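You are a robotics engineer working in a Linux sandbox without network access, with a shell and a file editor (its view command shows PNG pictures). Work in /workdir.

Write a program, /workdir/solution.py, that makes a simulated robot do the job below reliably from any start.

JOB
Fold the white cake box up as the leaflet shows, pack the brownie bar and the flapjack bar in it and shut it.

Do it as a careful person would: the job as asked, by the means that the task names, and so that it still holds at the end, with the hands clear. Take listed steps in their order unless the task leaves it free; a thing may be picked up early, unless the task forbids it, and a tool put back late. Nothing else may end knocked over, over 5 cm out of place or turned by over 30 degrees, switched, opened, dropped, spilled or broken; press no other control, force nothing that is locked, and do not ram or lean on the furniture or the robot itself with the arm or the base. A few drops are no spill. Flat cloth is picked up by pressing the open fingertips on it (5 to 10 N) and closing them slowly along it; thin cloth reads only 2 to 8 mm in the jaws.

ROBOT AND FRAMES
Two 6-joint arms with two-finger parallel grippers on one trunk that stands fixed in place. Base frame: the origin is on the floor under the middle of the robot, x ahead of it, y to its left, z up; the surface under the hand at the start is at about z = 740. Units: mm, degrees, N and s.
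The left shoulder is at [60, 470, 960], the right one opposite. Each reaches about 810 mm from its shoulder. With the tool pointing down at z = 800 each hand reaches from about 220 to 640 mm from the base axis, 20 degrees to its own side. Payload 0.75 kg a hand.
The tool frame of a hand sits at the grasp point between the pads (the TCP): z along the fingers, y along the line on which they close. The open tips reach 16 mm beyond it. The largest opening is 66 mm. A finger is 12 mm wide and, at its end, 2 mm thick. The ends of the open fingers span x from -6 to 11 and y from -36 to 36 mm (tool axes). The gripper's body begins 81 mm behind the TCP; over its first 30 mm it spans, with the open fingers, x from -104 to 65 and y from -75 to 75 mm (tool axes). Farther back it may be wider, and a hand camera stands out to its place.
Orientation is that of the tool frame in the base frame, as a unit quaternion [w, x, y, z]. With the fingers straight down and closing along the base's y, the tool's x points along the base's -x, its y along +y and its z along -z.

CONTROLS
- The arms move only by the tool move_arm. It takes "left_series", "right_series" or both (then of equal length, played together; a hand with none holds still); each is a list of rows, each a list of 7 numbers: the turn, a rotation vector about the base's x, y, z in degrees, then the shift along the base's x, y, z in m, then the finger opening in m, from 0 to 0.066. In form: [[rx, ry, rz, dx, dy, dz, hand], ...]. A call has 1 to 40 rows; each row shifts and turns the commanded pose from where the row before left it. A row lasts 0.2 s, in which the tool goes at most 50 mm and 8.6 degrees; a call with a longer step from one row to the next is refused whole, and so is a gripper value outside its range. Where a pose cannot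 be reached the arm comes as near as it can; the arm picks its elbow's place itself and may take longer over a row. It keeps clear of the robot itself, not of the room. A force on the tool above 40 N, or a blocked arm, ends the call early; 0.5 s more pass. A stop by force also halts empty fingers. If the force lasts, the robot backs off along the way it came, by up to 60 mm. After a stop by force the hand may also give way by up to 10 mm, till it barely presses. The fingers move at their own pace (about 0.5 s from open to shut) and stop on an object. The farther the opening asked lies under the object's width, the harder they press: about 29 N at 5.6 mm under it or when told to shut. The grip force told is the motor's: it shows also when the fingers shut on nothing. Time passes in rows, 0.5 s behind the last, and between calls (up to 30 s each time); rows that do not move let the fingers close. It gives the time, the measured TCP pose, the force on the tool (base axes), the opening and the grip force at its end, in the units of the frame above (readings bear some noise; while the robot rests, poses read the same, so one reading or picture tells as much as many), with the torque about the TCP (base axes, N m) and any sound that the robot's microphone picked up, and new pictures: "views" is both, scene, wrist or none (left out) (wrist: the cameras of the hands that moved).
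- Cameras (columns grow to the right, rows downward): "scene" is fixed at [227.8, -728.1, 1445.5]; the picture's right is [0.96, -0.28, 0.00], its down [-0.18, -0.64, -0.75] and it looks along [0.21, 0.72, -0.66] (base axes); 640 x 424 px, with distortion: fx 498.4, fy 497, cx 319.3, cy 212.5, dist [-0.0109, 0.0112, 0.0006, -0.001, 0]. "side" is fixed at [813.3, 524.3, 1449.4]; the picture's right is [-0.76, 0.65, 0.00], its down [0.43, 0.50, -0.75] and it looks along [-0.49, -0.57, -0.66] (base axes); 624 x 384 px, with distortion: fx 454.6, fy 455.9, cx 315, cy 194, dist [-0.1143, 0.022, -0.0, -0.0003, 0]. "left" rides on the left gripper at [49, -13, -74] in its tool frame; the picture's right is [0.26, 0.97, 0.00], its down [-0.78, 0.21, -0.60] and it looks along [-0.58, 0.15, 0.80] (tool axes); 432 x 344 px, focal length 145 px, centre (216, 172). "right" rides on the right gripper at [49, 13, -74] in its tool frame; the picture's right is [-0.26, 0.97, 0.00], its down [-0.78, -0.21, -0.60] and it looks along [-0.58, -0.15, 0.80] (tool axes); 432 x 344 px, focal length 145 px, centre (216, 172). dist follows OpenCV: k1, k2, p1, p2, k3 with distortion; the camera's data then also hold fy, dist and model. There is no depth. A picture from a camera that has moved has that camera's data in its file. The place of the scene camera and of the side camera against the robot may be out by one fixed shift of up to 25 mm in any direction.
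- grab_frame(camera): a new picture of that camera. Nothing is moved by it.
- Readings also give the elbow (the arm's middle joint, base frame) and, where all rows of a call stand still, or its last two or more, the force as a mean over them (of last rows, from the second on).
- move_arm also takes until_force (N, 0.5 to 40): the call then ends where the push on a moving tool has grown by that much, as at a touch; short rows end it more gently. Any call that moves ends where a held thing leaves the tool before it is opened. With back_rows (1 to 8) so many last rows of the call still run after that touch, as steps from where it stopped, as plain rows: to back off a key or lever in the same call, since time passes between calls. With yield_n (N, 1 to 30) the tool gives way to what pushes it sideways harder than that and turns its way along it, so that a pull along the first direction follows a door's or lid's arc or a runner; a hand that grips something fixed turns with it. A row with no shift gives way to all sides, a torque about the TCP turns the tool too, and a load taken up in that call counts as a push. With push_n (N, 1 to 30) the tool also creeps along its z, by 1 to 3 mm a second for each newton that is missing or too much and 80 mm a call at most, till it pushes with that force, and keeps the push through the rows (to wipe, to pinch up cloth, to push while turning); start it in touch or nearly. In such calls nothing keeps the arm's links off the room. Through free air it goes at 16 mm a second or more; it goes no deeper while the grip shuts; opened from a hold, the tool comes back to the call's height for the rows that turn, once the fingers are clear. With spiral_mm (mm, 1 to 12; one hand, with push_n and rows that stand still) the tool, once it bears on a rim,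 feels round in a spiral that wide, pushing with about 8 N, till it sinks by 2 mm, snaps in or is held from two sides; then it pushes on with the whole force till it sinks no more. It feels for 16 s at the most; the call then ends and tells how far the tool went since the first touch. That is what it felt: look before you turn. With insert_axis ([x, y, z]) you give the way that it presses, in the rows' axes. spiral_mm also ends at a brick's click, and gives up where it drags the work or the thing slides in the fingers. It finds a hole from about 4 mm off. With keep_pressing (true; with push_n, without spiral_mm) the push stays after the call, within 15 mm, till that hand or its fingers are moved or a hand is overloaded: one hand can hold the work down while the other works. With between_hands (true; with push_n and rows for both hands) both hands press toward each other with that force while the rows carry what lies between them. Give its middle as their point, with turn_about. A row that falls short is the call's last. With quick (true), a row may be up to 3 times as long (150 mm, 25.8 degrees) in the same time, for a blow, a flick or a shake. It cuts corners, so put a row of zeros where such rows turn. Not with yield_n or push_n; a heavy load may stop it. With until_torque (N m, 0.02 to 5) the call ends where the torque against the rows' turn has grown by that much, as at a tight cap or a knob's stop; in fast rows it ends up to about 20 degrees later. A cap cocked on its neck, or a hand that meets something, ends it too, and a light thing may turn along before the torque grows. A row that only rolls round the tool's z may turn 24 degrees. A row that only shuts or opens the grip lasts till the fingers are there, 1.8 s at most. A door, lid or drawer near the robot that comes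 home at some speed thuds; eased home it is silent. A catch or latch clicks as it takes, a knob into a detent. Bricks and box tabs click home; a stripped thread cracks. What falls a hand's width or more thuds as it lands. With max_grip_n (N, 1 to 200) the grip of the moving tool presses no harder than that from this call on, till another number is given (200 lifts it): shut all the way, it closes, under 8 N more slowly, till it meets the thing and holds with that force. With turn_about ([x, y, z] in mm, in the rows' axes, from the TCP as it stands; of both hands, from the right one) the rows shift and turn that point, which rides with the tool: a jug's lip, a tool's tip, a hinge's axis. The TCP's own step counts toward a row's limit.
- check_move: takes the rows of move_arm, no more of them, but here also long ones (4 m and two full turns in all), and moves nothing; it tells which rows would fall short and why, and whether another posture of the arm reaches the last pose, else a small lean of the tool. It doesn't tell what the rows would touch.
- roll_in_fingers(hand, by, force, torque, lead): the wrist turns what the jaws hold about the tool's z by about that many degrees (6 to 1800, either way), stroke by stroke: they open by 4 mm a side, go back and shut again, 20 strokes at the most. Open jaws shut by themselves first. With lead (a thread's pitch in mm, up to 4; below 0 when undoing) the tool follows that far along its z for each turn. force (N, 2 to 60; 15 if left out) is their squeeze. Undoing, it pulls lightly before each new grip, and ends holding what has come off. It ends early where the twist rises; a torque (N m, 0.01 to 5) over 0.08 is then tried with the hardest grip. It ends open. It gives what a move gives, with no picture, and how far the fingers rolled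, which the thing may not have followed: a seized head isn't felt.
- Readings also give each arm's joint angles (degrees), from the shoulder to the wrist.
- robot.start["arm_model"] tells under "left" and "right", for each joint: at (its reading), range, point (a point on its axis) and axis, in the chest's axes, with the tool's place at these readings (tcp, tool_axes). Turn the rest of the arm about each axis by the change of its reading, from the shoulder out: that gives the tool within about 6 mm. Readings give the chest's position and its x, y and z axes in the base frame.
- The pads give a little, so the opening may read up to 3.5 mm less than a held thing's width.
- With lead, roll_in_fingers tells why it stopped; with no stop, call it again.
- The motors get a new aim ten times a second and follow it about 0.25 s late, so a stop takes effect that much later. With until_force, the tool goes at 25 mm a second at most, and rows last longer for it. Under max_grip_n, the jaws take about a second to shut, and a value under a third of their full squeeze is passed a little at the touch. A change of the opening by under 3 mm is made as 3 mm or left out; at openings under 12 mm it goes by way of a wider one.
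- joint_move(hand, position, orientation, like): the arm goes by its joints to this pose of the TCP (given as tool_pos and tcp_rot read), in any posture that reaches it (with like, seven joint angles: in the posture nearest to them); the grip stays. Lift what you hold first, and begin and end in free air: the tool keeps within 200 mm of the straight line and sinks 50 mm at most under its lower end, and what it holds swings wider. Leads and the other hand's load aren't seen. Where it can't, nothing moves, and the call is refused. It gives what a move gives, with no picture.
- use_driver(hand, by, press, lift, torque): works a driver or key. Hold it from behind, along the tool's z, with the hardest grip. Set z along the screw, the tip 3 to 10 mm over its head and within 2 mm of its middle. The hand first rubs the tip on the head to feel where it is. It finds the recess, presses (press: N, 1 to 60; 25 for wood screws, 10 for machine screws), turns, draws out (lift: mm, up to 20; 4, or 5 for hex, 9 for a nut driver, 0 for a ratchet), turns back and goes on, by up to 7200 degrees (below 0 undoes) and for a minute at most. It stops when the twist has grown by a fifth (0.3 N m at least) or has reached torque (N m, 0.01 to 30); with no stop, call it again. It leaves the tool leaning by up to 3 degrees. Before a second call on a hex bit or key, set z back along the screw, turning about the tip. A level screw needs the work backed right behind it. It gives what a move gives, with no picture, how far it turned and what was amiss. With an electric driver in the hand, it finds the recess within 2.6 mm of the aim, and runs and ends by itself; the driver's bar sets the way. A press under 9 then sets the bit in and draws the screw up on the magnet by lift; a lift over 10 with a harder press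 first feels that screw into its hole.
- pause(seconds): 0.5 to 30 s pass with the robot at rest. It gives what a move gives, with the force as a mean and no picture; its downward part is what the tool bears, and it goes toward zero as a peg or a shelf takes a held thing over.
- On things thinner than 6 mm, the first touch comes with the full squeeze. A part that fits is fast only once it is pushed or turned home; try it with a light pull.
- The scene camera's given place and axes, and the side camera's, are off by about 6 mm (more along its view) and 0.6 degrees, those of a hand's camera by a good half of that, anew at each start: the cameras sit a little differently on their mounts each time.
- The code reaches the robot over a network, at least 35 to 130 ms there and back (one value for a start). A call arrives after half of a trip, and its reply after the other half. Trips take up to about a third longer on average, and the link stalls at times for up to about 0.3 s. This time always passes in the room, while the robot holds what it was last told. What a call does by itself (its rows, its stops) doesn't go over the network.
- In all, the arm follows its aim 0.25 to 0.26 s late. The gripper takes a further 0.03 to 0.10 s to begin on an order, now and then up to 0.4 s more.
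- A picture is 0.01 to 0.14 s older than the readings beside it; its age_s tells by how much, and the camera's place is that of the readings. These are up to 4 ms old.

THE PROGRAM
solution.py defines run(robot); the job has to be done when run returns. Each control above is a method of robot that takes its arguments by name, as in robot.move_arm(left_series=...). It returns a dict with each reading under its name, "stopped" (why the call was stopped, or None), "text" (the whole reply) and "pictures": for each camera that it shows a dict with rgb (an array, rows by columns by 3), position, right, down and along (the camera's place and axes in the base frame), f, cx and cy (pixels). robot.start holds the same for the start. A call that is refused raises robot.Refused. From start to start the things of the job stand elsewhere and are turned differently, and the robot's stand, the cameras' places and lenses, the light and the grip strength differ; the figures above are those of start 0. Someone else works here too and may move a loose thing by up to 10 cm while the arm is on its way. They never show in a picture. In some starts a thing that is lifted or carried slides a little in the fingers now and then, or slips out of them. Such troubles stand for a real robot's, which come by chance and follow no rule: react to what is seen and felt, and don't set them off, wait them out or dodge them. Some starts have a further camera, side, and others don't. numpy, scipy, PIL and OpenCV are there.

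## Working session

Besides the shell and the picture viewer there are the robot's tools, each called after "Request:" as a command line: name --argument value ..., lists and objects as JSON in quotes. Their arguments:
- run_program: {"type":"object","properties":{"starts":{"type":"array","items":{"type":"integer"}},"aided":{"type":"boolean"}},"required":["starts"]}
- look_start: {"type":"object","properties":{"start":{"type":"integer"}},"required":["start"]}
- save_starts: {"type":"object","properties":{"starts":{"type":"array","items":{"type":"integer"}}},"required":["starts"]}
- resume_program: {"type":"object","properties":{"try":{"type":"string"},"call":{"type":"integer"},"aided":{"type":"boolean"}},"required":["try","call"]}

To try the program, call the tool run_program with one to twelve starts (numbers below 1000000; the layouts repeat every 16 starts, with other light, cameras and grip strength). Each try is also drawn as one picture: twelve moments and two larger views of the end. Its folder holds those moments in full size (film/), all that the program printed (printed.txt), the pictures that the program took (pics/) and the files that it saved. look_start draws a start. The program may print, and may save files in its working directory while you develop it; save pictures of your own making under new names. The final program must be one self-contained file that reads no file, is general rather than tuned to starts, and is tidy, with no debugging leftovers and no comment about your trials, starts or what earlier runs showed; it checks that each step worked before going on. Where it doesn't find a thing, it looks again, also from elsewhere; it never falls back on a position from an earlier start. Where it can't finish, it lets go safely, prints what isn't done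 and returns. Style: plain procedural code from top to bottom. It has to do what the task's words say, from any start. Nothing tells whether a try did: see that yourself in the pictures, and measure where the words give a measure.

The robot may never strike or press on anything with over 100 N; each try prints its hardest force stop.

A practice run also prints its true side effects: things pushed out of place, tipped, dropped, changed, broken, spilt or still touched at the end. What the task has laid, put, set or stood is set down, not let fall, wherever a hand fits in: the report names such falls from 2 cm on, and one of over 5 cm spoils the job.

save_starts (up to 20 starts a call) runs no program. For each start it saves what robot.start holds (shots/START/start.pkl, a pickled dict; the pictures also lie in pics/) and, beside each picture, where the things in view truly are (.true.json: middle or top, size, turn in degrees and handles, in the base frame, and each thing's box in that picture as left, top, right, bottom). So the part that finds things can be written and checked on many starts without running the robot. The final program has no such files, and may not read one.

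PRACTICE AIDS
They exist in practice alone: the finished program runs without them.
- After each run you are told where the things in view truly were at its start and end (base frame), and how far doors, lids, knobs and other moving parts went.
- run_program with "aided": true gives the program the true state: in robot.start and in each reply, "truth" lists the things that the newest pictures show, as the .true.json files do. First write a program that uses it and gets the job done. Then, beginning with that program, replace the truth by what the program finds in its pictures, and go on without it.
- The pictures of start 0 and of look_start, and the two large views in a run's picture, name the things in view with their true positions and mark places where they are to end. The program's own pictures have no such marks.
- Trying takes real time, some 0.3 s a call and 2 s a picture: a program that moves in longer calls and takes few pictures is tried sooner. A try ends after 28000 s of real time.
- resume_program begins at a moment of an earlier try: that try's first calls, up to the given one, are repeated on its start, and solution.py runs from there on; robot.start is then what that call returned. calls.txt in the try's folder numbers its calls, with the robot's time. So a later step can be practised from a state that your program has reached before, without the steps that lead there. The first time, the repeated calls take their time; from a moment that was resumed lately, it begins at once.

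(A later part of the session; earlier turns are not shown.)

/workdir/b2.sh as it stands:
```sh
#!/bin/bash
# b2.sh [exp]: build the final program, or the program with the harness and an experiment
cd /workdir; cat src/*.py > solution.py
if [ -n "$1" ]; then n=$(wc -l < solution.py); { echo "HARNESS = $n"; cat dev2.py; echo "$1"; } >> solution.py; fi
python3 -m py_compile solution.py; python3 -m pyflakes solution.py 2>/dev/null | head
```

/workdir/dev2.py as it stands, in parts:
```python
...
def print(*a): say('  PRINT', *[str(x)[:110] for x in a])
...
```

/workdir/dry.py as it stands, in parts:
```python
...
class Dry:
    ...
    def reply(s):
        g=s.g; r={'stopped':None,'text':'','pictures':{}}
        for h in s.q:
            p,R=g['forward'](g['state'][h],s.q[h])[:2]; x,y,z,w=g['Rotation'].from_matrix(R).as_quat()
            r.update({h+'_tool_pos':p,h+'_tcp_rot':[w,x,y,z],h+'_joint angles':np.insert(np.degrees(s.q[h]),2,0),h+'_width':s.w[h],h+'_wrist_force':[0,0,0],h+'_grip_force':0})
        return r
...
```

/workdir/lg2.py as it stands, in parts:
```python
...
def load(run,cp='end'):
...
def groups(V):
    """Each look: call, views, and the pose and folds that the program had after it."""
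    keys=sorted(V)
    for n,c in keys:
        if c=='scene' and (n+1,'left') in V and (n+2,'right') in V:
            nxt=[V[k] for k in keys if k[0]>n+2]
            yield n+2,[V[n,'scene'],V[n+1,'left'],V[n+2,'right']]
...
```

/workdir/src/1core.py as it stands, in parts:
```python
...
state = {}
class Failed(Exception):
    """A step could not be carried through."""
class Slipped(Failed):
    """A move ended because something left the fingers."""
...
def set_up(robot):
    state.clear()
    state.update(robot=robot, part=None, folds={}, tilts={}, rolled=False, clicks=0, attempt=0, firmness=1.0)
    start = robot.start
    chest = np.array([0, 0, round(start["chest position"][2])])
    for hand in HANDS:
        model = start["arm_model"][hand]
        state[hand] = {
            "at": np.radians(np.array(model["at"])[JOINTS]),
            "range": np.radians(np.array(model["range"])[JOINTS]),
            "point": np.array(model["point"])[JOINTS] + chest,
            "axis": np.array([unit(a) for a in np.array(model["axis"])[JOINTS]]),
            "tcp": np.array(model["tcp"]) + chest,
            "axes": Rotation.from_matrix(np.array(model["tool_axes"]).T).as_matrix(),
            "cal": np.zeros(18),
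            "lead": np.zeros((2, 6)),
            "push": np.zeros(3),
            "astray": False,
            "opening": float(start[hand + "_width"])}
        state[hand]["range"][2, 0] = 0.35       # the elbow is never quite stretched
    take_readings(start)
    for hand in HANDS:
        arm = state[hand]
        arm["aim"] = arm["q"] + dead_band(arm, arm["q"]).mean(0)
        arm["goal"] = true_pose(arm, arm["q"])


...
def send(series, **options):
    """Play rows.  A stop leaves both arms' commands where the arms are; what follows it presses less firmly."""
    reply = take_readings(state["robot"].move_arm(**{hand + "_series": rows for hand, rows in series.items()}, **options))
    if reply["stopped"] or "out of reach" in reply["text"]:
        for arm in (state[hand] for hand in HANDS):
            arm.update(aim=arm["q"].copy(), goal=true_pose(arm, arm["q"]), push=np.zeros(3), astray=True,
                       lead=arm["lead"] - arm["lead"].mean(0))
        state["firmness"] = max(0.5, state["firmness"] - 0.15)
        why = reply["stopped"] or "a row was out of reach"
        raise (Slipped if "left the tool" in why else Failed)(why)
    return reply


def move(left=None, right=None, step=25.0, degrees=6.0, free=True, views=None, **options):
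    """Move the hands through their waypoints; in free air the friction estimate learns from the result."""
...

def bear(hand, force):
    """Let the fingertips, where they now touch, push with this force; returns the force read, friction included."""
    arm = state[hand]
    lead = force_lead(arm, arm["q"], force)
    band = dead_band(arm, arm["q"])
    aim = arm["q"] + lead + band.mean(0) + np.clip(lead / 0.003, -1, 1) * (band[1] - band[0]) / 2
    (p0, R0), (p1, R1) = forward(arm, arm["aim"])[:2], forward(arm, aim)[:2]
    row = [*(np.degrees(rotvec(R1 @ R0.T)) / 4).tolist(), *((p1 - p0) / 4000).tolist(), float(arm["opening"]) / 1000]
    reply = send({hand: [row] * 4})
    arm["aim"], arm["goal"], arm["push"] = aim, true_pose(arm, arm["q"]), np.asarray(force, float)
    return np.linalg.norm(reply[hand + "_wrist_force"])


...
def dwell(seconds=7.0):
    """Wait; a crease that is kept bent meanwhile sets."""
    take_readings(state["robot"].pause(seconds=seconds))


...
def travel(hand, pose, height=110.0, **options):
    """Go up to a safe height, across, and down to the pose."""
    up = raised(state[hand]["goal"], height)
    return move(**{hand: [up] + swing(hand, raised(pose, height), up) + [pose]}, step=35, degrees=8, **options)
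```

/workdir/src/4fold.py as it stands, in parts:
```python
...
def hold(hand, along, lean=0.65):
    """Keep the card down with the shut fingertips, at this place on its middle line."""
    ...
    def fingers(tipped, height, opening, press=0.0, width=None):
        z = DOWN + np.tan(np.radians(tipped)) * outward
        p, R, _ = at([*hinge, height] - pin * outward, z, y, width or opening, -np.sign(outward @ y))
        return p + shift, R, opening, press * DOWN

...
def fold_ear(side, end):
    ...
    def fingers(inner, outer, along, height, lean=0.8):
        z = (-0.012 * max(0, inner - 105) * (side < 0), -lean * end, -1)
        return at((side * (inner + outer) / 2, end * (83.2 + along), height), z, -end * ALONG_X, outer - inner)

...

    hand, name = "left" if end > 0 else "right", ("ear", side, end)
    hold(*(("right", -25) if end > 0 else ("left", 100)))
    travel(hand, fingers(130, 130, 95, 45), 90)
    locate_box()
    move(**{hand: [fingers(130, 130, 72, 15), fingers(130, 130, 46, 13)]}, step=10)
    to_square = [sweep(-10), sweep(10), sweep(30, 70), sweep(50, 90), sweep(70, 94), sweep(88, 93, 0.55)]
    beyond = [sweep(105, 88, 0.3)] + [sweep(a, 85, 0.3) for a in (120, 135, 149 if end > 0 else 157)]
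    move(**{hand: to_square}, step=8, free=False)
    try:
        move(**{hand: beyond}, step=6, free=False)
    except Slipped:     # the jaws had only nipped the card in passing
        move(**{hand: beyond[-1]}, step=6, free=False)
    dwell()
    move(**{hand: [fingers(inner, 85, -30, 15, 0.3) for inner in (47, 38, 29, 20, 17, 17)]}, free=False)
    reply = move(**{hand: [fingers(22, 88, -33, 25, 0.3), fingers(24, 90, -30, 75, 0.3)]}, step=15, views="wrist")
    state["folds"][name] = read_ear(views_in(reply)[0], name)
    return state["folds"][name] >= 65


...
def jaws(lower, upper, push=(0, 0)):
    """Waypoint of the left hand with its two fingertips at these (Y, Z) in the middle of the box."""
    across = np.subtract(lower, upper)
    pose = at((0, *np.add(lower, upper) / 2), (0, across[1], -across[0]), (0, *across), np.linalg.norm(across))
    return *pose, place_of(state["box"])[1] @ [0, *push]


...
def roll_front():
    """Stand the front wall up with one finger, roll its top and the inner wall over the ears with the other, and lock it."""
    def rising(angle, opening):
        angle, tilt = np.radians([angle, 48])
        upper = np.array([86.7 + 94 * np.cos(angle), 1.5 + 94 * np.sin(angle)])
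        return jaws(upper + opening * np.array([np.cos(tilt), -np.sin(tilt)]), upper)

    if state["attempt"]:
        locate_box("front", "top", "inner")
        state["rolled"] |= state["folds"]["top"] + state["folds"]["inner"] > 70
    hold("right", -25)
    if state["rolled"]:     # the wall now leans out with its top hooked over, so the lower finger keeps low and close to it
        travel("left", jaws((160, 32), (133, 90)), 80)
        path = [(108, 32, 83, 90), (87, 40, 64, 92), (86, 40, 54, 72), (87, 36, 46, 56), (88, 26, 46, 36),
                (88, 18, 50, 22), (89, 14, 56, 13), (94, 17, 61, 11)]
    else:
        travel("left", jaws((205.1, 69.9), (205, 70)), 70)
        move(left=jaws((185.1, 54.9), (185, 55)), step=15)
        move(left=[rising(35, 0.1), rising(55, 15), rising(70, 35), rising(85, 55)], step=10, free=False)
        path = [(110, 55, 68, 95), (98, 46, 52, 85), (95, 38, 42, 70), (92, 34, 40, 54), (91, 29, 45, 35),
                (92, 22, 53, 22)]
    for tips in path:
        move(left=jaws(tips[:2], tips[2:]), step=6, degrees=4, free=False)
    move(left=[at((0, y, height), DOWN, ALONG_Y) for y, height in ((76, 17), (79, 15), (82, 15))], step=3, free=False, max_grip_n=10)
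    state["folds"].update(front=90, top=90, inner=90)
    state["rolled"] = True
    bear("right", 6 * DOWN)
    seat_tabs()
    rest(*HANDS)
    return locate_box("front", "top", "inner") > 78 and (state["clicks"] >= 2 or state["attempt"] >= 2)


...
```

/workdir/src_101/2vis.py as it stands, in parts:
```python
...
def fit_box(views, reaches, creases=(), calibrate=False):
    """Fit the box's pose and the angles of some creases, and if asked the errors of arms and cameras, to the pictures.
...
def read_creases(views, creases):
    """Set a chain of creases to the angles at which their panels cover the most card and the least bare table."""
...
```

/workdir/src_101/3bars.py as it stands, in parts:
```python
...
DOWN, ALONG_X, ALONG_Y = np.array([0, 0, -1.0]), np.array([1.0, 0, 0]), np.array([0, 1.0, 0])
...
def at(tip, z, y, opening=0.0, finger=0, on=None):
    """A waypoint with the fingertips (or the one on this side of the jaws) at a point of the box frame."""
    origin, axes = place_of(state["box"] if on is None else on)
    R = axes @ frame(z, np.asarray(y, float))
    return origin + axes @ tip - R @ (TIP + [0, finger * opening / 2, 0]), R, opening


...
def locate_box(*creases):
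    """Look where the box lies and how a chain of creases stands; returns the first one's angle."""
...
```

Request:
resume_program --try "107_start124" --call 311 --aided true

```text
start 124: the program ran to its end; ended at 681 s after 33 calls; force stops 0; side effects: none; picture: runs/113_start124/film.png
truly, at the start (base frame, mm): white cake box middle [343.0, -166.0, 741.0], turned 160.0 degrees; brownie bar middle [322.0, 100.0, 749.0], turned -9.0 degrees; white cake box inside top [342.0, -167.0, 743.0], turned 160.0 degrees; flapjack bar middle [525.0, 177.0, 749.0], turned 114.0 degrees; white cake box left back ear middle [406.0, -308.0, 741.0], turned to 0.0 degrees (shut 90.0, open 0.0); white cake box inner wall middle [402.0, -3.0, 741.0], turned to -0.0 degrees (shut 90.0, open 0.0); white cake box left lid wing middle [358.0, -410.0, 741.0], turned to 0.0 degrees (shut 90.0, open 0.0); white cake box right front ear middle [280.0, -23.0, 741.0], turned to -0.0 degrees (shut 90.0, open 0.0); white cake box left side middle [445.0, -203.0, 741.0], turned to -0.0 degrees (shut 90.0, open 0.0); white cake box wall top middle [392.0, -31.0, 741.0], turned to -0.0 degrees (shut 90.0, open 0.0); white cake box front wall middle [382.0, -59.0, 741.0], turned to -0.0 degrees (shut 90.0, open 0.0); white cake box back wall middle [304.0, -272.0, 741.0], turned to -0.0 degrees (shut 90.0, open 0.0); white cake box lid middle [267.0, -374.0, 741.0], turned to 0.0 degrees (shut 90.0, open 0.0); leaflet middle [736.0, -238.0, 873.0], turned -105.0 degrees; white cake box left front ear middle [483.0, -97.0, 741.0], turned to -0.0 degrees (shut 90.0, open 0.0); white cake box right side middle [241.0, -129.0, 741.0], turned to -0.0 degrees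 (shut 90.0, open 0.0)
truly, at the end (base frame, mm): white cake box middle [386.0, -37.0, 742.0], turned 179.0 degrees; brownie bar middle [435.0, 343.0, 749.0], turned 119.0 degrees; white cake box inside top [386.0, -38.0, 743.0], turned 179.0 degrees; flapjack bar middle [536.0, 390.0, 749.0], turned 121.0 degrees; white cake box lid flap middle [378.0, -361.0, 742.0], turned to 0.1 degrees (shut 90.0, open 0.0); white cake box lid middle [381.0, -258.0, 741.0], turned to 0.0 degrees (shut 90.0, open 0.0); white cake box right lid wing middle [283.0, -259.0, 742.0], turned to 0.1 degrees (shut 90.0, open 0.0); white cake box left lid wing middle [478.0, -264.0, 742.0], turned to 0.1 degrees (shut 90.0, open 0.0); white cake box back wall middle [383.0, -150.0, 742.0], turned to -0.0 degrees (shut 90.0, open 0.0); white cake box right back ear middle [333.0, -119.0, 767.0], turned to 88.3 degrees (shut 90.0, open 0.0); white cake box left back ear middle [436.0, -121.0, 767.0], turned to 90.1 degrees (shut 90.0, open 0.0); white cake box wall top middle [389.0, 83.0, 786.0], turned to 45.2 degrees (shut 90.0, open 0.0); white cake box inner wall middle [389.0, 68.0, 812.0], turned to 25.2 degrees (shut 90.0, open 0.0); white cake box front wall middle [389.0, 67.0, 762.0], turned to 51.4 degrees (shut 90.0, open 0.0); white cake box right front ear middle [337.0, 48.0, 767.0], turned to 88.7 degrees (shut 90.0, open 0.0); white cake box left front ear middle [440.0, 46.0, 767.0], turned to 88.6 degrees (shut 90.0, open 0.0)
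truly, parts that move: white cake box left back ear turns from 90 (shut) to 0 (open) degrees: 0 at the start, 0 to 90.1 on the way, 90.1 at the end; white cake box inner wall turns from 90 (shut) to 0 (open) degrees: -0 at the start, -0 to 52.5 on the way, 25.2 at the end; white cake box left lid wing turns from 90 (shut) to 0 (open) degrees: 0 at the start, 0 to 0.1 on the way, 0.1 at the end; white cake box right front ear turns from 90 (shut) to 0 (open) degrees: -0 at the start, -0 to 90.1 on the way, 88.7 at the end; white cake box left side turns from 90 (shut) to 0 (open) degrees: -0 at the start, -0 to 91.9 on the way, 91.4 at the end; white cake box wall top turns from 90 (shut) to 0 (open) degrees: -0 at the start, -0 to 86 on the way, 45.2 at the end; white cake box front wall turns from 90 (shut) to 0 (open) degrees: -0 at the start, -0 to 90.5 on the way, 51.4 at the end; white cake box back wall turns from 90 (shut) to 0 (open) degrees: -0 at the start, -0 to 0.9 on the way, -0 at the end
```

```bash
cd /workdir; for d in $(ls -d runs/* | tail -2); do sed -E 's/roll_front:[0-9]*//' $d/out.txt | cut -c1-170 | tail -n +8; done
```

```text
  #349  L tip=[ 1.6 68.2 34.7] miss=[1.6 0.2 2.7] F=[-14.  16.   5.] w=47 g=0.5 dbox [0.4 0.3 0. ] IW=99
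  #351  L tip=[ 1.1 72.1 24.9] miss=[ 1.1 -0.4  2.9] F=[-14.  17.   5.] w=39 g=0.6 dbox [0.4 0.3 0. ] FW=87 WT=21 IW=119
  #353  L tip=[ 0.5 77.  17.9] miss=[ 0.5 -5.   2.9] F=[ 13. -19.  -4.] w=22 g=8.0 dbox [0.4 0.3 0. ] FW=90 WT=25 IW=134
  #355 grip seat_tabs:1228 12.90 26.50
  #357 seat_tabs:1229 L tip=[ 1.  83.6 17.8] miss=[1.  1.6 2.8] F=[ 12. -16.  -0.] w=8 g=33.2 dbox [0.4 0.3 0. ] WT=55 IW=124
  #358 grip seat_tabs:1236 8.90 13.30
  #360 stroke:1217 L tip=[-1.  84.2  2.9] miss=[-1.   1.2 -2.1] F=[ 3. -5. 26.] w=9 g=11.8 dbox [0.4 0.3 0. ] WT=59 IW=120
  #364 seat_tabs:1240 L tip=[35.7 80.9 24.9] miss=[-4.3 -2.1 -0.1] F=[-19.  15.   2.] w=16 g=1.4 dbox [0.4 0.3 0. ] WT=45 IW=122
  #365 grip seat_tabs:1241 10.70 13.40
  #368 let_go:733 R tip=[ -0.9 -59.2  83.7] miss=[-1.2 -1.2 -2.7] F=[ 9.  8. -7.] w=0 g=25.4 dbox [4.4 3.3 0. ] WT=58
  #371 seat_tabs:1244 R tip=[-58.6  82.8  73.2] miss=[3.4 2.8 3.2] F=[ -4. -16.   4.] w=0 g=25.6 dbox [5.4 3.3 0. ] 
  #377 seat_tabs:1246 R tip=[-61.9  80.6  58.1] miss=[0.1 0.6 3.1] F=[ 2.  4. 26.] w=0 g=25.6 dbox [5.4 3.3 0. ] WT=60 IW=119
  HEARD 378 click, click >seat_tabs:1247>stroke:1217
  #379 stroke:1217 L tip=[42.5 86.3 10.5] miss=[2.5 3.3 5.5] F=[-5.  7. 30.] w=9 g=19.3 dbox [5.4 3.3 0. ] WT=92 IW=88
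  #382 seat_tabs:1248 R tip=[-64.8  81.6  73.8] miss=[-0.8  1.6  1.8] F=[ 0. -1. -7.] w=0 g=25.9 dbox [5.4 3.3 0. ] WT=94 IW=87
  #384 seat_tabs:1249 R tip=[-120.4  -11.6  110.4] miss=[-0.4 -1.6  0.4] F=[ 2. 13. -6.] w=0 g=25.7 dbox [6.4 3.3 0. ] 
  #387 seat_tabs:1251 L tip=[40.  88.  81.5] miss=[-2.2  1.7  1.5] F=[-2.  3. -9.] w=46 g=0.2 dbox [6.4 3.3 0. ] WT=92
  #389 seat_tabs:1253 L tip=[ 3.4 79.2 66.7] miss=[ 3.4 -2.8  0.7] F=[ 3. -4.  6.] w=0 g=26.2 dbox [6.4 3.3 0. ] 
  #391 seat_tabs:1254 L tip=[-0.3 83.8 55.8] miss=[-0.3  1.8  0.8] F=[ 10. -11.  28.] w=0 g=25.8 dbox [6.4 3.3 0. ] 
  #393 seat_tabs:1255 L tip=[ 2.2 81.5 67.4] miss=[ 2.2 -0.5 -0.6] F=[ 1.  1. -8.] w=0 g=26.1 dbox [6.4 2.3 0. ] 
  #397 located [393.5 -17.5  -2. ] dbox [3.5 0.5 0. ] bare 0.000 FW 85/90 WT 85/92 IW 89/87 | 
STEP 17 roll_front ok call 398 t=738 cpu=1 peak 32 l >seat_tabs:1254 | 
END RS=91 LS=91 RFE=90 LFE=90 RBE=86 LBE=86 FW=90 WT=92 IW=87 BW=-0 LID=0 RW=0 LW=0 LF=0 [ 37. 335.   9.] [128. 415.   9.]
  #326  L tip=[-0.  66.7 34.5] miss=[-0.  -1.3  2.5] F=[-10.  12.   5.] w=46 g=0.3 dbox [ 3.5 -1.1  0. ] WT=69 IW=50
  STOP 327  stopped in row 3 (left hand): the held thing left the tool; the commanded pose is now the measu [-2.  1. -0.] [ 1. -1.  3.]
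  PRINT Cut short: stopped in row 3 (left hand): the held thing left the tool; the commanded pose is now the measured one
  #331 grip back_off:1483 0.00 17.20
  SEARCH [381.5 -12.9  -1. ] -> [385.5 -40.9  -1. ]
STEP 17 roll_front FAILED call 337 t=671 cpu=1 peak 24 r >travel:325 | FW=51 WT=45 IW=25
END RS=91 LS=92 RFE=89 LFE=89 RBE=88 LBE=90 FW=51 WT=45 IW=25 BW=-0 LID=0 RW=0 LW=0 LF=0 [ 42. 381.   9.] [143. 430.   9.]
```

```bash
cd /workdir; cat > t30.py <<'EOF'
exec(open('lg2.py').read())
for run in sys.argv[1:]:
    V=load(run)
    G=[(n,vs) for n,vs in groups(V) if 'find_box_again' in vs[0]['where']]
    for n,vs in G[:3]:
        out=[]
        for prior in ((90,90,90),(45,0,17)):
            state['box']=vs[0]['box']-[3,0,0]; state['folds']=dict(vs[0]['folds']); state['folds'].update(zip(('front','top','inner'),prior))
            c=('front','top','inner'); read_creases(vs,c); fit_box(vs,(14,8,4,3),c); out.append([round(state['folds'][k]) for k in c])
        a={}; [a.update(v['ang']) for v in vs]
        print(run,n,out,[a.get(k) for k in ('FW','WT','IW')])
EOF
python3 t30.py 108_start123 110_start123 111_start124 113_start124 107_start123 095_start107
```

```text
108_start123 368 [[46, 33, 3], [49, 2, 33]] [50.5, -1.0, 34.6]
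110_start123 361 [[29, 60, 30], [29, 60, 30]] [51.2, 7.5, 70.6]
111_start124 338 [[49, 29, 59], [49, 29, 59]] [51.7, 52.2, 26.7]
113_start124 336 [[48, 65, 6], [48, 65, 6]] [51.4, 45.2, 25.2]
107_start123 286 [[3, 2, 2], [3, 2, 2]] [0.0, -0.2, 11.6]
107_start123 357 [[47, 31, 1], [47, 31, 1]] [50.6, 6.2, 23.4]
107_start123 380 [[45, 27, -2], [45, 27, -2]] [50.8, -1.3, 19.1]
095_start107 333 [[86, 85, 89], [86, 61, 31]] [89.5, 92.9, 86.3]
```

```bash
cd /workdir; python3 - <<'EOF'
s=open('src/4fold.py').read()
a=s.index('    if state["attempt"]:\n        locate_box("front", "top", "inner")'); b=s.index('    bear("right", 6 * DOWN)')
new='''    if state["attempt"]:
        locate_box("front", "top", "inner")
    hold("right", -25)
    if state["attempt"] and state["folds"]["top"] + state["folds"]["inner"] > 58:
        # The wall leans out with its top already hooked over, so the lower finger keeps low and close to it.
        travel("left", jaws((160, 32), (133, 90)), 80)
        path = [(108, 32, 83, 90), (87, 40, 64, 92), (86, 40, 54, 72), (87, 36, 46, 56), (89, 28, 45, 36)]
    else:
        travel("left", jaws((205.1, 69.9), (205, 70)), 70)
        move(left=jaws((185.1, 54.9), (185, 55)), step=15)
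        move(left=[rising(35, 0.1), rising(55, 15), rising(70, 35), rising(85, 55)], step=10, free=False)
        path = [(110, 55, 68, 95), (98, 46, 52, 85), (95, 38, 42, 70), (94, 32, 39, 53), (94, 26, 44, 34)]
    for tips in path:
        brush("left", [jaws(tips[:2], tips[2:])], step=6, degrees=4)
    squeezing = [at((0, y, height), DOWN, ALONG_Y) for y, height in ((71, 22), (75, 17), (79, 15), (82, 15))]
    brush("left", squeezing, step=3, degrees=3, max_grip_n=9)
    state["folds"].update(front=90, top=90, inner=90)
'''
s=s[:a]+new+s[b:]
old=s[s.index('    move(**{hand: to_square}, step=8, free=False)'):s.index('    dwell()\n    move(**{hand: [fingers(inner, 85, -30')]
s=s.replace(old,'''    brush(hand, to_square, step=8)
    brush(hand, beyond, step=6)
''')
open('src/4fold.py','w').write(s)
s=open('src/1core.py').read()
s=s.replace(' rolled=False,','')
s=s.replace('''        state["firmness"] = max(0.5, state["firmness"] - 0.15)
        why = reply["stopped"] or "a row was out of reach"
        raise (Slipped if "left the tool" in why else Failed)(why)
''','''        why = reply["stopped"] or "a row was out of reach"
        if "left the tool" in why:
            raise Slipped(why)
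        state["firmness"] = max(0.5, state["firmness"] - 0.15)
        raise Failed(why)
''')
s=s.replace('''def bear(hand, force):''','''def brush(hand, way, **options):
    """Move along the card, and go on if the call ends because the jaws have nipped it in passing and lost it again."""
    try:
        move(**{hand: way}, free=False, **options)
    except Slipped:
        move(**{hand: way[-1]}, free=False, **options)


def bear(hand, force):''')
open('src/1core.py','w').write(s)
EOF
grep -n rolled src/*.py; sed -n '/^def fold_ear/,/^# ---/p' src/4fold.py | tail -16
./b2.sh "def run(robot): trace('roll_front','seat_tabs'); G['ATTEMPTS']=1; any_resume(robot, ['107_start123', '107_start124'], 16, 17)"
```

```text
src/4fold.py:271:    """Grip the rolled front wall with the left hand."""
src/4fold.py:282:    """Take the box by its rolled front wall and slide it to a place."""
    hold(*(("right", -25) if end > 0 else ("left", 100)))
    travel(hand, fingers(130, 130, 95, 45), 90)
    locate_box()
    move(**{hand: [fingers(130, 130, 72, 15), fingers(130, 130, 46, 13)]}, step=10)
    to_square = [sweep(-10), sweep(10), sweep(30, 70), sweep(50, 90), sweep(70, 94), sweep(88, 93, 0.55)]
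    beyond = [sweep(105, 88, 0.3)] + [sweep(a, 85, 0.3) for a in (120, 135, 149 if end > 0 else 157)]
    brush(hand, to_square, step=8)
    brush(hand, beyond, step=6)
    dwell()
    move(**{hand: [fingers(inner, 85, -30, 15, 0.3) for inner in (47, 38, 29, 20, 17, 17)]}, free=False)
    reply = move(**{hand: [fingers(22, 88, -33, 25, 0.3), fingers(24, 90, -30, 75, 0.3)]}, step=15, views="wrist")
    state["folds"][name] = read_ear(views_in(reply)[0], name)
    return state["folds"][name] >= 65


# ---------------------------------------------------------------- the front wall
```

```bash
cd /workdir; sed -i 's/    brush(hand, to_square, step=8)/    move(**{hand: to_square}, step=8, free=False)/' src/4fold.py
./b2.sh "def run(robot): trace('roll_front','seat_tabs'); G['ATTEMPTS']=1; any_resume(robot, ['107_start123', '107_start124'], 16, 17)"
```

```text
(no output)
```

Request:
resume_program --try "107_start123" --call 334 --aided true

```text
start 123: the program ran to its end; ended at 736 s after 62 calls; force stops 0; side effects: none; picture: runs/114_start123/film.png
truly, at the start (base frame, mm): white cake box middle [359.0, -59.0, 741.0], turned 158.0 degrees; brownie bar middle [312.0, 265.0, 749.0], turned 131.0 degrees; white cake box inside top [358.0, -61.0, 743.0], turned 158.0 degrees; flapjack bar middle [596.0, 224.0, 749.0], turned 162.0 degrees; white cake box right side middle [258.0, -18.0, 741.0], turned to -0.0 degrees (shut 90.0, open 0.0); white cake box right back ear middle [216.0, -122.0, 741.0], turned to 0.0 degrees (shut 90.0, open 0.0); white cake box right front ear middle [301.0, 86.0, 741.0], turned to -0.0 degrees (shut 90.0, open 0.0); white cake box back wall middle [315.0, -164.0, 741.0], turned to -0.0 degrees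 (shut 90.0, open 0.0); white cake box front wall middle [402.0, 45.0, 741.0], turned to -0.0 degrees (shut 90.0, open 0.0); white cake box wall top middle [413.0, 73.0, 741.0], turned to -0.0 degrees (shut 90.0, open 0.0); white cake box left side middle [459.0, -100.0, 741.0], turned to -0.0 degrees (shut 90.0, open 0.0); white cake box inner wall middle [424.0, 100.0, 741.0], turned to -0.0 degrees (shut 90.0, open 0.0); white cake box left back ear middle [416.0, -205.0, 741.0], turned to 0.0 degrees (shut 90.0, open 0.0); white cake box left front ear middle [501.0, 4.0, 741.0], turned to -0.0 degrees (shut 90.0, open 0.0); white cake box right lid wing middle [183.0, -230.0, 741.0], turned to 0.0 degrees (shut 90.0, open 0.0); white cake box lid middle [274.0, -264.0, 741.0], turned to -0.0 degrees (shut 90.0, open 0.0)
truly, at the end (base frame, mm): white cake box middle [396.0, -17.0, 742.0], turned 178.0 degrees; brownie bar middle [446.0, 316.0, 749.0], turned 90.0 degrees; white cake box inside top [396.0, -19.0, 743.0], turned 178.0 degrees; flapjack bar middle [539.0, 393.0, 749.0], turned 120.0 degrees; white cake box lid flap middle [385.0, -342.0, 742.0], turned to 0.2 degrees (shut 90.0, open 0.0); white cake box lid middle [388.0, -238.0, 741.0], turned to 0.0 degrees (shut 90.0, open 0.0); white cake box right lid wing middle [291.0, -239.0, 742.0], turned to 0.1 degrees (shut 90.0, open 0.0); white cake box left lid wing middle [486.0, -245.0, 742.0], turned to 0.1 degrees (shut 90.0, open 0.0); white cake box back wall middle [392.0, -130.0, 742.0], turned to -0.0 degrees (shut 90.0, open 0.0); white cake box right back ear middle [341.0, -101.0, 768.0], turned to 86.1 degrees (shut 90.0, open 0.0); white cake box left back ear middle [445.0, -104.0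, 767.0], turned to 85.6 degrees (shut 90.0, open 0.0); white cake box wall top middle [399.0, 66.0, 794.0], turned to 92.3 degrees (shut 90.0, open 0.0); white cake box right front ear middle [347.0, 68.0, 768.0], turned to 89.6 degrees (shut 90.0, open 0.0); white cake box front wall middle [399.0, 70.0, 768.0], turned to 89.5 degrees (shut 90.0, open 0.0); white cake box inner wall middle [399.0, 62.0, 768.0], turned to 86.9 degrees (shut 90.0, open 0.0); white cake box left front ear middle [450.0, 64.0, 767.0], turned to 89.6 degrees (shut 90.0, open 0.0)
truly, parts that move: white cake box right side turns from 90 (shut) to 0 (open) degrees: -0 at the start, -0 to 90.6 on the way, 90.6 at the end; white cake box right back ear turns from 90 (shut) to 0 (open) degrees: 0 at the start, 0 to 86.1 on the way, 86.1 at the end; white cake box right front ear turns from 90 (shut) to 0 (open) degrees: -0 at the start, -0 to 90.1 on the way, 89.6 at the end; white cake box back wall turns from 90 (shut) to 0 (open) degrees: -0 at the start, -0.3 to 0.3 on the way, -0 at the end; white cake box front wall turns from 90 (shut) to 0 (open) degrees: -0 at the start, -0 to 90.6 on the way, 89.5 at the end; white cake box wall top turns from 90 (shut) to 0 (open) degrees: -0 at the start, -0 to 94 on the way, 92.3 at the end; white cake box left side turns from 90 (shut) to 0 (open) degrees: -0 at the start, -0 to 91.9 on the way, 91.4 at the end; white cake box inner wall turns from 90 (shut) to 0 (open) degrees: -0 at the start, -0 to 136.1 on the way, 86.9 at the end
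```

Request:
resume_program --try "107_start124" --call 311 --aided true

```text
start 124: the program ran to its end; ended at 698 s after 48 calls; force stops 0; side effects: none; picture: runs/115_start124/film.png
truly, at the start (base frame, mm): white cake box middle [343.0, -166.0, 741.0], turned 160.0 degrees; brownie bar middle [322.0, 100.0, 749.0], turned -9.0 degrees; white cake box inside top [342.0, -167.0, 743.0], turned 160.0 degrees; flapjack bar middle [525.0, 177.0, 749.0], turned 114.0 degrees; white cake box left back ear middle [406.0, -308.0, 741.0], turned to 0.0 degrees (shut 90.0, open 0.0); white cake box inner wall middle [402.0, -3.0, 741.0], turned to -0.0 degrees (shut 90.0, open 0.0); white cake box left lid wing middle [358.0, -410.0, 741.0], turned to 0.0 degrees (shut 90.0, open 0.0); white cake box right front ear middle [280.0, -23.0, 741.0], turned to -0.0 degrees (shut 90.0, open 0.0); white cake box left side middle [445.0, -203.0, 741.0], turned to -0.0 degrees (shut 90.0, open 0.0); white cake box wall top middle [392.0, -31.0, 741.0], turned to -0.0 degrees (shut 90.0, open 0.0); white cake box front wall middle [382.0, -59.0, 741.0], turned to -0.0 degrees (shut 90.0, open 0.0); white cake box back wall middle [304.0, -272.0, 741.0], turned to -0.0 degrees (shut 90.0, open 0.0); white cake box lid middle [267.0, -374.0, 741.0], turned to 0.0 degrees (shut 90.0, open 0.0); leaflet middle [736.0, -238.0, 873.0], turned -105.0 degrees; white cake box left front ear middle [483.0, -97.0, 741.0], turned to -0.0 degrees (shut 90.0, open 0.0); white cake box right side middle [241.0, -129.0, 741.0], turned to -0.0 degrees (shut 90.0, open 0.0)
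truly, at the end (base frame, mm): white cake box middle [385.0, -16.0, 742.0], turned 178.0 degrees; brownie bar middle [435.0, 343.0, 749.0], turned 119.0 degrees; white cake box inside top [385.0, -18.0, 743.0], turned 178.0 degrees; flapjack bar middle [536.0, 390.0, 749.0], turned 121.0 degrees; white cake box lid flap middle [376.0, -341.0, 742.0], turned to 0.1 degrees (shut 90.0, open 0.0); white cake box lid middle [379.0, -238.0, 742.0], turned to -0.0 degrees (shut 90.0, open 0.0); white cake box right lid wing middle [281.0, -238.0, 742.0], turned to 0.1 degrees (shut 90.0, open 0.0); white cake box left lid wing middle [477.0, -244.0, 742.0], turned to 0.1 degrees (shut 90.0, open 0.0); white cake box back wall middle [382.0, -130.0, 742.0], turned to 0.0 degrees (shut 90.0, open 0.0); white cake box right back ear middle [331.0, -99.0, 767.0], turned to 88.3 degrees (shut 90.0, open 0.0); white cake box left back ear middle [434.0, -101.0, 767.0], turned to 90.0 degrees (shut 90.0, open 0.0); white cake box wall top middle [388.0, 67.0, 795.0], turned to 90.0 degrees (shut 90.0, open 0.0); white cake box right front ear middle [336.0, 68.0, 767.0], turned to 89.6 degrees (shut 90.0, open 0.0); white cake box front wall middle [388.0, 70.0, 768.0], turned to 89.5 degrees (shut 90.0, open 0.0); white cake box inner wall middle [388.0, 63.0, 768.0], turned to 89.2 degrees (shut 90.0, open 0.0); white cake box left front ear middle [439.0, 66.0, 767.0], turned to 89.6 degrees (shut 90.0, open 0.0)
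truly, parts that move: white cake box left back ear turns from 90 (shut) to 0 (open) degrees: 0 at the start, 0 to 90.1 on the way, 90 at the end; white cake box inner wall turns from 90 (shut) to 0 (open) degrees: -0 at the start, -0 to 110.8 on the way, 89.2 at the end; white cake box left lid wing turns from 90 (shut) to 0 (open) degrees: 0 at the start, 0 to 0.1 on the way, 0.1 at the end; white cake box right front ear turns from 90 (shut) to 0 (open) degrees: -0 at the start, -0 to 90.1 on the way, 89.6 at the end; white cake box left side turns from 90 (shut) to 0 (open) degrees: -0 at the start, -0 to 91.9 on the way, 91.4 at the end; white cake box wall top turns from 90 (shut) to 0 (open) degrees: -0 at the start, -0 to 97.5 on the way, 90 at the end; white cake box front wall turns from 90 (shut) to 0 (open) degrees: -0 at the start, -0 to 90.5 on the way, 89.5 at the end; white cake box back wall turns from 90 (shut) to 0 (open) degrees: -0 at the start, -0 to 0.1 on the way, 0 at the end
```

```bash
cd /workdir; for d in $(ls -d runs/* | tail -2); do sed -E 's/roll_front:[0-9]*//; s/miss=\[[^]]*\]//' $d/out.txt | cut -c1-150 | tail -n +7 | grep -v ' R tip'; done
```

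```text
  #347 brush:257 L tip=[ 1.9 67.  45.6]  F=[-13.  14.   6.] w=58 g=0.1 dbox [0.4 0.3 0. ] IW=76
  #349 brush:257 L tip=[ 1.7 68.5 34.4]  F=[-14.  15.   5.] w=51 g=0.4 dbox [0.4 0.3 0. ] IW=99
  #351 brush:257 L tip=[ 3.7 77.  23.5]  F=[ 15. -20.   1.] w=21 g=7.3 dbox [0.4 0.3 0. ] IW=136
  #353 grip seat_tabs:1233 14.10 20.00
  #355 seat_tabs:1234 L tip=[ 3.8 82.1 22.7]  F=[ 12. -15.   1.] w=10 g=32.9 dbox [0.4 0.3 0. ] WT=48 IW=127
  #356 grip seat_tabs:1241 10.40 12.70
  #358 stroke:1222 L tip=[-2.3 84.8  3. ]  F=[-3.  4. 25.] w=9 g=13.0 dbox [0.4 1.3 1. ] WT=58 IW=121
  #362 seat_tabs:1245 L tip=[37.2 81.8 26.9]  F=[-19.  17.   1.] w=16 g=1.1 dbox [0.4 1.3 1. ] WT=43
  #363 grip seat_tabs:1246 11.50 10.60
  HEARD 375 click, click >seat_tabs:1252>stroke:1222
  #376 stroke:1222 L tip=[43.  86.  12.8]  F=[-1.  3. 31.] w=9 g=20.3 dbox [4.4 2.3 0. ] WT=94 IW=87
  #384 seat_tabs:1256 L tip=[42.9 86.1 80.9]  F=[-2.  2. -8.] w=44 g=0.1 dbox [5.4 2.3 0. ] WT=92
  #386 seat_tabs:1258 L tip=[ 0.1 80.3 69.6]  F=[ 4. -5.  5.] w=0 g=25.6 dbox [5.4 2.3 0. ] 
  #388 seat_tabs:1259 L tip=[-0.2 83.3 55.7]  F=[ 12. -15.  29.] w=0 g=25.0 dbox [5.4 2.3 0. ] 
  #390 seat_tabs:1260 L tip=[ 0.  83.1 67.9]  F=[-1.  0. -8.] w=0 g=25.9 dbox [5.4 2.3 0. ] 
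  #394 located [391.6 -17.8  -1.8] dbox [ 4.4  0.8 -0.2] bare 0.001 FW 84/90 WT 85/92 IW 89/87 | 
STEP 17 roll_front ok call 395 t=735 cpu=1 peak 34 l >seat_tabs:1259 | 
END RS=91 LS=91 RFE=90 LFE=90 RBE=86 LBE=86 FW=90 WT=92 IW=87 BW=-0 LID=0 RW=0 LW=0 LF=0 [ 38. 335.   9.] [129. 415.   9.]
  #324 brush:257 L tip=[-0.  66.9 44.5]  F=[-10.  12.   4.] w=60 g=0.0 dbox [ 3.5 -1.1  0. ] WT=54
  #326 brush:257 L tip=[-0.1 67.7 31.3]  F=[-10.  11.   4.] w=50 g=0.4 dbox [ 3.5 -1.1  0. ] WT=74 IW=46
  #328 brush:257 L tip=[-0.4 77.7 20.8]  F=[  9. -15.  -5.] w=22 g=7.9 dbox [ 3.5 -1.1  0. ] WT=98 IW=60
  #330 grip seat_tabs:1233 21.00 20.30
  #332 seat_tabs:1234 L tip=[-0.3 79.6 21.2]  F=[  8. -10.  -3.] w=19 g=21.1 dbox [ 3.5 -1.1  0. ] FW=89 WT=89 IW=74
  #335 seat_tabs:1238 L tip=[-2.  79.9 14.1]  F=[-12.  15.   5.] w=45 g=0.2 dbox [ 3.5 -1.1  0. ] WT=92 IW=63
  #336 grip seat_tabs:1233 11.80 21.80
  #338 seat_tabs:1234 L tip=[-0.1 82.5 14.9]  F=[ 12. -15.  -4.] w=8 g=21.4 dbox [ 4.5 -3.1 -1. ] WT=69 IW=111
  #339 grip seat_tabs:1241 8.70 12.00
  HEARD 340 click, click >seat_tabs:1242>stroke:1222
  #341 stroke:1222 L tip=[-3.6 83.1  2.8]  F=[-3.  6. 24.] w=9 g=12.3 dbox [ 4.5 -3.1 -1. ] WT=81 IW=100
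  #345 seat_tabs:1256 L tip=[-9.5 82.5 77.1]  F=[-0.  1. -8.] w=45 g=0.1 dbox [ 4.5 -3.1 -1. ] 
  #347 seat_tabs:1258 L tip=[ 0.2 81.8 67.8]  F=[ 3. -2.  5.] w=0 g=14.9 dbox [ 4.5 -3.1 -1. ] 
  #349 seat_tabs:1259 L tip=[-0.1 81.4 55.7]  F=[  8. -11.  29.] w=0 g=15.0 dbox [ 4.5 -3.1 -1. ] FW=90 WT=90 IW=89
  #351 seat_tabs:1260 L tip=[ 0.8 80.9 67.4]  F=[-1. -1. -8.] w=0 g=15.2 dbox [ 4.5 -3.1 -1. ] 
  #357 located [382.7 -15.1  -1.4] dbox [ 2.3 -0.9 -0.6] bare 0.000 FW 84/90 WT 86/90 IW 90/89 | 
STEP 17 roll_front ok call 358 t=697 cpu=1 peak 32 l >seat_tabs:1259 | 
END RS=91 LS=91 RFE=90 LFE=90 RBE=88 LBE=90 FW=90 WT=90 IW=89 BW=0 LID=-0 RW=0 LW=0 LF=0 [ 37. 361.   9.] [137. 411.   9.]
```

```bash
cd /workdir; python3 - <<'EOF'
s=open('src/4fold.py').read()
a=s.index('    squeezing = ['); b=s.index('    state["folds"].update(front=90, top=90, inner=90)')
s=s[:a]+'''    squeezing = [(*at((0, y, height), DOWN, ALONG_Y), 5 * DOWN) for y, height in ((71, 19), (75, 15), (79, 14), (82, 14))]
    brush("left", squeezing, step=6, degrees=5, max_grip_n=4)
'''+s[b:]
open('src/4fold.py','w').write(s)
EOF
tail -2 runs/113_start124/calls.txt runs/110_start123/calls.txt; head -2 runs/113_start124/calls.txt
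./b2.sh "def run(robot): trace('roll_front','seat_tabs'); G['ATTEMPTS']=1; any_resume(robot, ['107_start123', '107_start124'], 16, 17)"
```

```text
1 4.2 s move_arm
2 6.5 s move_armtail: option used in invalid context -- 2
```

Request:
resume_program --try "107_start123" --call 334 --aided true

```text
start 123: the program ran to its end; ended at 736 s after 63 calls; force stops 0; side effects: none; picture: runs/116_start123/film.png
truly, at the start (base frame, mm): white cake box middle [359.0, -59.0, 741.0], turned 158.0 degrees; brownie bar middle [312.0, 265.0, 749.0], turned 131.0 degrees; white cake box inside top [358.0, -61.0, 743.0], turned 158.0 degrees; flapjack bar middle [596.0, 224.0, 749.0], turned 162.0 degrees; white cake box right side middle [258.0, -18.0, 741.0], turned to -0.0 degrees (shut 90.0, open 0.0); white cake box right back ear middle [216.0, -122.0, 741.0], turned to 0.0 degrees (shut 90.0, open 0.0); white cake box right front ear middle [301.0, 86.0, 741.0], turned to -0.0 degrees (shut 90.0, open 0.0); white cake box back wall middle [315.0, -164.0, 741.0], turned to -0.0 degrees (shut 90.0, open 0.0); white cake box front wall middle [402.0, 45.0, 741.0], turned to -0.0 degrees (shut 90.0, open 0.0); white cake box wall top middle [413.0, 73.0, 741.0], turned to -0.0 degrees (shut 90.0, open 0.0); white cake box left side middle [459.0, -100.0, 741.0], turned to -0.0 degrees (shut 90.0, open 0.0); white cake box inner wall middle [424.0, 100.0, 741.0], turned to -0.0 degrees (shut 90.0, open 0.0); white cake box left back ear middle [416.0, -205.0, 741.0], turned to 0.0 degrees (shut 90.0, open 0.0); white cake box left front ear middle [501.0, 4.0, 741.0], turned to -0.0 degrees (shut 90.0, open 0.0); white cake box right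 lid wing middle [183.0, -230.0, 741.0], turned to 0.0 degrees (shut 90.0, open 0.0); white cake box lid middle [274.0, -264.0, 741.0], turned to -0.0 degrees (shut 90.0, open 0.0)
truly, at the end (base frame, mm): white cake box middle [400.0, -16.0, 742.0], turned 178.0 degrees; brownie bar middle [446.0, 316.0, 749.0], turned 90.0 degrees; white cake box inside top [400.0, -18.0, 743.0], turned 178.0 degrees; flapjack bar middle [539.0, 393.0, 749.0], turned 120.0 degrees; white cake box lid flap middle [387.0, -340.0, 742.0], turned to 0.2 degrees (shut 90.0, open 0.0); white cake box lid middle [391.0, -237.0, 742.0], turned to -0.1 degrees (shut 90.0, open 0.0); white cake box right lid wing middle [293.0, -236.0, 742.0], turned to 0.1 degrees (shut 90.0, open 0.0); white cake box left lid wing middle [488.0, -244.0, 742.0], turned to 0.1 degrees (shut 90.0, open 0.0); white cake box back wall middle [395.0, -129.0, 742.0], turned to 0.1 degrees (shut 90.0, open 0.0); white cake box right back ear middle [344.0, -100.0, 768.0], turned to 84.9 degrees (shut 90.0, open 0.0); white cake box left back ear middle [448.0, -105.0, 767.0], turned to 82.6 degrees (shut 90.0, open 0.0); white cake box wall top middle [403.0, 67.0, 794.0], turned to 92.4 degrees (shut 90.0, open 0.0); white cake box right front ear middle [351.0, 70.0, 768.0], turned to 89.6 degrees (shut 90.0, open 0.0); white cake box front wall middle [404.0, 71.0, 768.0], turned to 89.5 degrees (shut 90.0, open 0.0); white cake box inner wall middle [403.0, 64.0, 768.0], turned to 86.9 degrees (shut 90.0, open 0.0); white cake box left front ear middle [455.0, 65.0, 767.0], turned to 89.6 degrees (shut 90.0, open 0.0)
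truly, parts that move: white cake box right side turns from 90 (shut) to 0 (open) degrees: -0 at the start, -0 to 90.5 on the way, 90.5 at the end; white cake box right back ear turns from 90 (shut) to 0 (open) degrees: 0 at the start, 0 to 86.1 on the way, 84.9 at the end; white cake box right front ear turns from 90 (shut) to 0 (open) degrees: -0 at the start, -0 to 90.1 on the way, 89.6 at the end; white cake box back wall turns from 90 (shut) to 0 (open) degrees: -0 at the start, -0.5 to 0.6 on the way, 0.1 at the end; white cake box front wall turns from 90 (shut) to 0 (open) degrees: -0 at the start, -0 to 90.7 on the way, 89.5 at the end; white cake box wall top turns from 90 (shut) to 0 (open) degrees: -0 at the start, -0 to 94 on the way, 92.4 at the end; white cake box left side turns from 90 (shut) to 0 (open) degrees: -0 at the start, -0 to 91.9 on the way, 91.4 at the end; white cake box inner wall turns from 90 (shut) to 0 (open) degrees: -0 at the start, -0 to 126.1 on the way, 86.9 at the end
```

Request:
resume_program --try "107_start124" --call 311 --aided true

```text
start 124: the program ran to its end; ended at 696 s after 48 calls; force stops 0; side effects: none; picture: runs/117_start124/film.png
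truly, at the start (base frame, mm): white cake box middle [343.0, -166.0, 741.0], turned 160.0 degrees; brownie bar middle [322.0, 100.0, 749.0], turned -9.0 degrees; white cake box inside top [342.0, -167.0, 743.0], turned 160.0 degrees; flapjack bar middle [525.0, 177.0, 749.0], turned 114.0 degrees; white cake box left back ear middle [406.0, -308.0, 741.0], turned to 0.0 degrees (shut 90.0, open 0.0); white cake box inner wall middle [402.0, -3.0, 741.0], turned to -0.0 degrees (shut 90.0, open 0.0); white cake box left lid wing middle [358.0, -410.0, 741.0], turned to 0.0 degrees (shut 90.0, open 0.0); white cake box right front ear middle [280.0, -23.0, 741.0], turned to -0.0 degrees (shut 90.0, open 0.0); white cake box left side middle [445.0, -203.0, 741.0], turned to -0.0 degrees (shut 90.0, open 0.0); white cake box wall top middle [392.0, -31.0, 741.0], turned to -0.0 degrees (shut 90.0, open 0.0); white cake box front wall middle [382.0, -59.0, 741.0], turned to -0.0 degrees (shut 90.0, open 0.0); white cake box back wall middle [304.0, -272.0, 741.0], turned to -0.0 degrees (shut 90.0, open 0.0); white cake box lid middle [267.0, -374.0, 741.0], turned to 0.0 degrees (shut 90.0, open 0.0); leaflet middle [736.0, -238.0, 873.0], turned -105.0 degrees; white cake box left front ear middle [483.0, -97.0, 741.0], turned to -0.0 degrees (shut 90.0, open 0.0); white cake box right side middle [241.0, -129.0, 741.0], turned to -0.0 degrees (shut 90.0, open 0.0)
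truly, at the end (base frame, mm): white cake box middle [385.0, -16.0, 742.0], turned 179.0 degrees; brownie bar middle [435.0, 343.0, 749.0], turned 119.0 degrees; white cake box inside top [385.0, -17.0, 743.0], turned 179.0 degrees; flapjack bar middle [536.0, 390.0, 749.0], turned 121.0 degrees; white cake box lid flap middle [377.0, -340.0, 742.0], turned to 0.1 degrees (shut 90.0, open 0.0); white cake box lid middle [380.0, -237.0, 741.0], turned to -0.0 degrees (shut 90.0, open 0.0); white cake box right lid wing middle [282.0, -238.0, 742.0], turned to 0.1 degrees (shut 90.0, open 0.0); white cake box left lid wing middle [477.0, -243.0, 742.0], turned to 0.1 degrees (shut 90.0, open 0.0); white cake box back wall middle [382.0, -129.0, 742.0], turned to 0.0 degrees (shut 90.0, open 0.0); white cake box right back ear middle [332.0, -99.0, 767.0], turned to 86.9 degrees (shut 90.0, open 0.0); white cake box left back ear middle [435.0, -101.0, 767.0], turned to 88.4 degrees (shut 90.0, open 0.0); white cake box wall top middle [387.0, 68.0, 795.0], turned to 90.1 degrees (shut 90.0, open 0.0); white cake box right front ear middle [336.0, 69.0, 767.0], turned to 89.6 degrees (shut 90.0, open 0.0); white cake box front wall middle [387.0, 71.0, 768.0], turned to 89.5 degrees (shut 90.0, open 0.0); white cake box inner wall middle [387.0, 64.0, 768.0], turned to 89.1 degrees (shut 90.0, open 0.0); white cake box left front ear middle [439.0, 67.0, 767.0], turned to 89.6 degrees (shut 90.0, open 0.0)
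truly, parts that move: white cake box left back ear turns from 90 (shut) to 0 (open) degrees: 0 at the start, 0 to 90.1 on the way, 88.4 at the end; white cake box inner wall turns from 90 (shut) to 0 (open) degrees: -0 at the start, -0 to 107.2 on the way, 89.1 at the end; white cake box left lid wing turns from 90 (shut) to 0 (open) degrees: 0 at the start, 0 to 0.1 on the way, 0.1 at the end; white cake box right front ear turns from 90 (shut) to 0 (open) degrees: -0 at the start, -0 to 90.1 on the way, 89.6 at the end; white cake box left side turns from 90 (shut) to 0 (open) degrees: -0 at the start, -0 to 91.9 on the way, 91.4 at the end; white cake box wall top turns from 90 (shut) to 0 (open) degrees: -0 at the start, -0 to 97.2 on the way, 90.1 at the end; white cake box front wall turns from 90 (shut) to 0 (open) degrees: -0 at the start, -0 to 90.5 on the way, 89.5 at the end; white cake box back wall turns from 90 (shut) to 0 (open) degrees: -0 at the start, -0 to -0 on the way, 0 at the end
```

```bash
cd /workdir; for d in $(ls -d runs/* | tail -2); do sed -E 's/roll_front:[0-9]*//; s/miss=\[[^]]*\]//; s/dbox \[[^]]*\]//' $d/out.txt | cut -c1-120 | tail -n +8 | grep -v ' R tip' | grep -v 'seat_tabs:12[56]'; done
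```

```text
  #349 brush:257 L tip=[ 1.6 68.9 32.5]  F=[-13.  14.   6.] w=51 g=0.5  IW=96
  #351 brush:257 L tip=[-2.5 74.  16.5]  F=[ 17. -27.  -6.] w=40 g=4.8  FW=87 WT=18 IW=124
  #353 grip seat_tabs:1233 9.60 32.80
  #355 seat_tabs:1234 L tip=[ 0.8 86.3 13.9]  F=[ 16. -16.  -1.] w=8 g=32.7  LBE=83 FW=91 WT=57
  #356 grip seat_tabs:1241 8.50 13.10
  #358 stroke:1222 L tip=[-0.3 86.9  2.9]  F=[ 5. -3. 27.] w=9 g=12.0  WT=60 IW=120
  #362 seat_tabs:1245 L tip=[36.  83.  22.7]  F=[-19.  16.   2.] w=16 g=1.3  WT=47
  #363 grip seat_tabs:1246 9.60 12.60
  #377 stroke:1222 L tip=[40.8 87.2  2.9]  F=[-12.  16.  25.] w=9 g=12.1  WT=94 IW=86
  #395 located [395.5 -16.4  -2.2]  bare 0.006 FW 84/90 WT 85/92 IW 89/87 | 
STEP 17 roll_front ok call 396 t=734 cpu=1 peak 33 l >brush:257 | 
END RS=90 LS=91 RFE=90 LFE=90 RBE=85 LBE=83 FW=90 WT=92 IW=87 BW=0 LID=-0 RW=0 LW=0 LF=0 [ 34. 333.   9.] [125. 414.   9
  #326 brush:257 L tip=[-0.2 67.3 32.9]  F=[-10.  11.   5.] w=51 g=0.4  WT=69 IW=50
  #328 brush:257 L tip=[-3.6 79.3 12. ]  F=[ 11. -19.  -6.] w=30 g=2.5  FW=89 WT=97 IW=62
  #330 grip seat_tabs:1233 21.60 18.40
  #332 seat_tabs:1234 L tip=[-3.2 82.6 12.7]  F=[ 10. -12.  -2.] w=15 g=16.1  LBE=88 WT=74 IW=98
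  #335 seat_tabs:1238 L tip=[-2.5 80.2 12.6]  F=[-12.  16.   4.] w=45 g=0.4  IW=76
  #336 grip seat_tabs:1233 12.30 18.70
  #338 seat_tabs:1234 L tip=[-0.9 83.1 11.5]  F=[ 14. -16.  -8.] w=8 g=20.2  IW=107
  #339 grip seat_tabs:1241 8.70 11.60
  HEARD 340 click, click >seat_tabs:1242>stroke:1222
  #341 stroke:1222 L tip=[-4.5 84.1  3. ]  F=[ 3. -1. 27.] w=9 g=12.2  WT=81 IW=99
  #357 located [382.6 -14.2  -1.1]  bare 0.001 FW 84/90 WT 86/90 IW 90/89 | 
STEP 17 roll_front ok call 358 t=695 cpu=1 peak 27 l >seat_tabs:1242>stroke:1222 | 
END RS=91 LS=91 RFE=90 LFE=90 RBE=87 LBE=88 FW=90 WT=90 IW=89 BW=0 LID=-0 RW=0 LW=0 LF=0 [ 44. 360.   9.] [144. 409.   9
```

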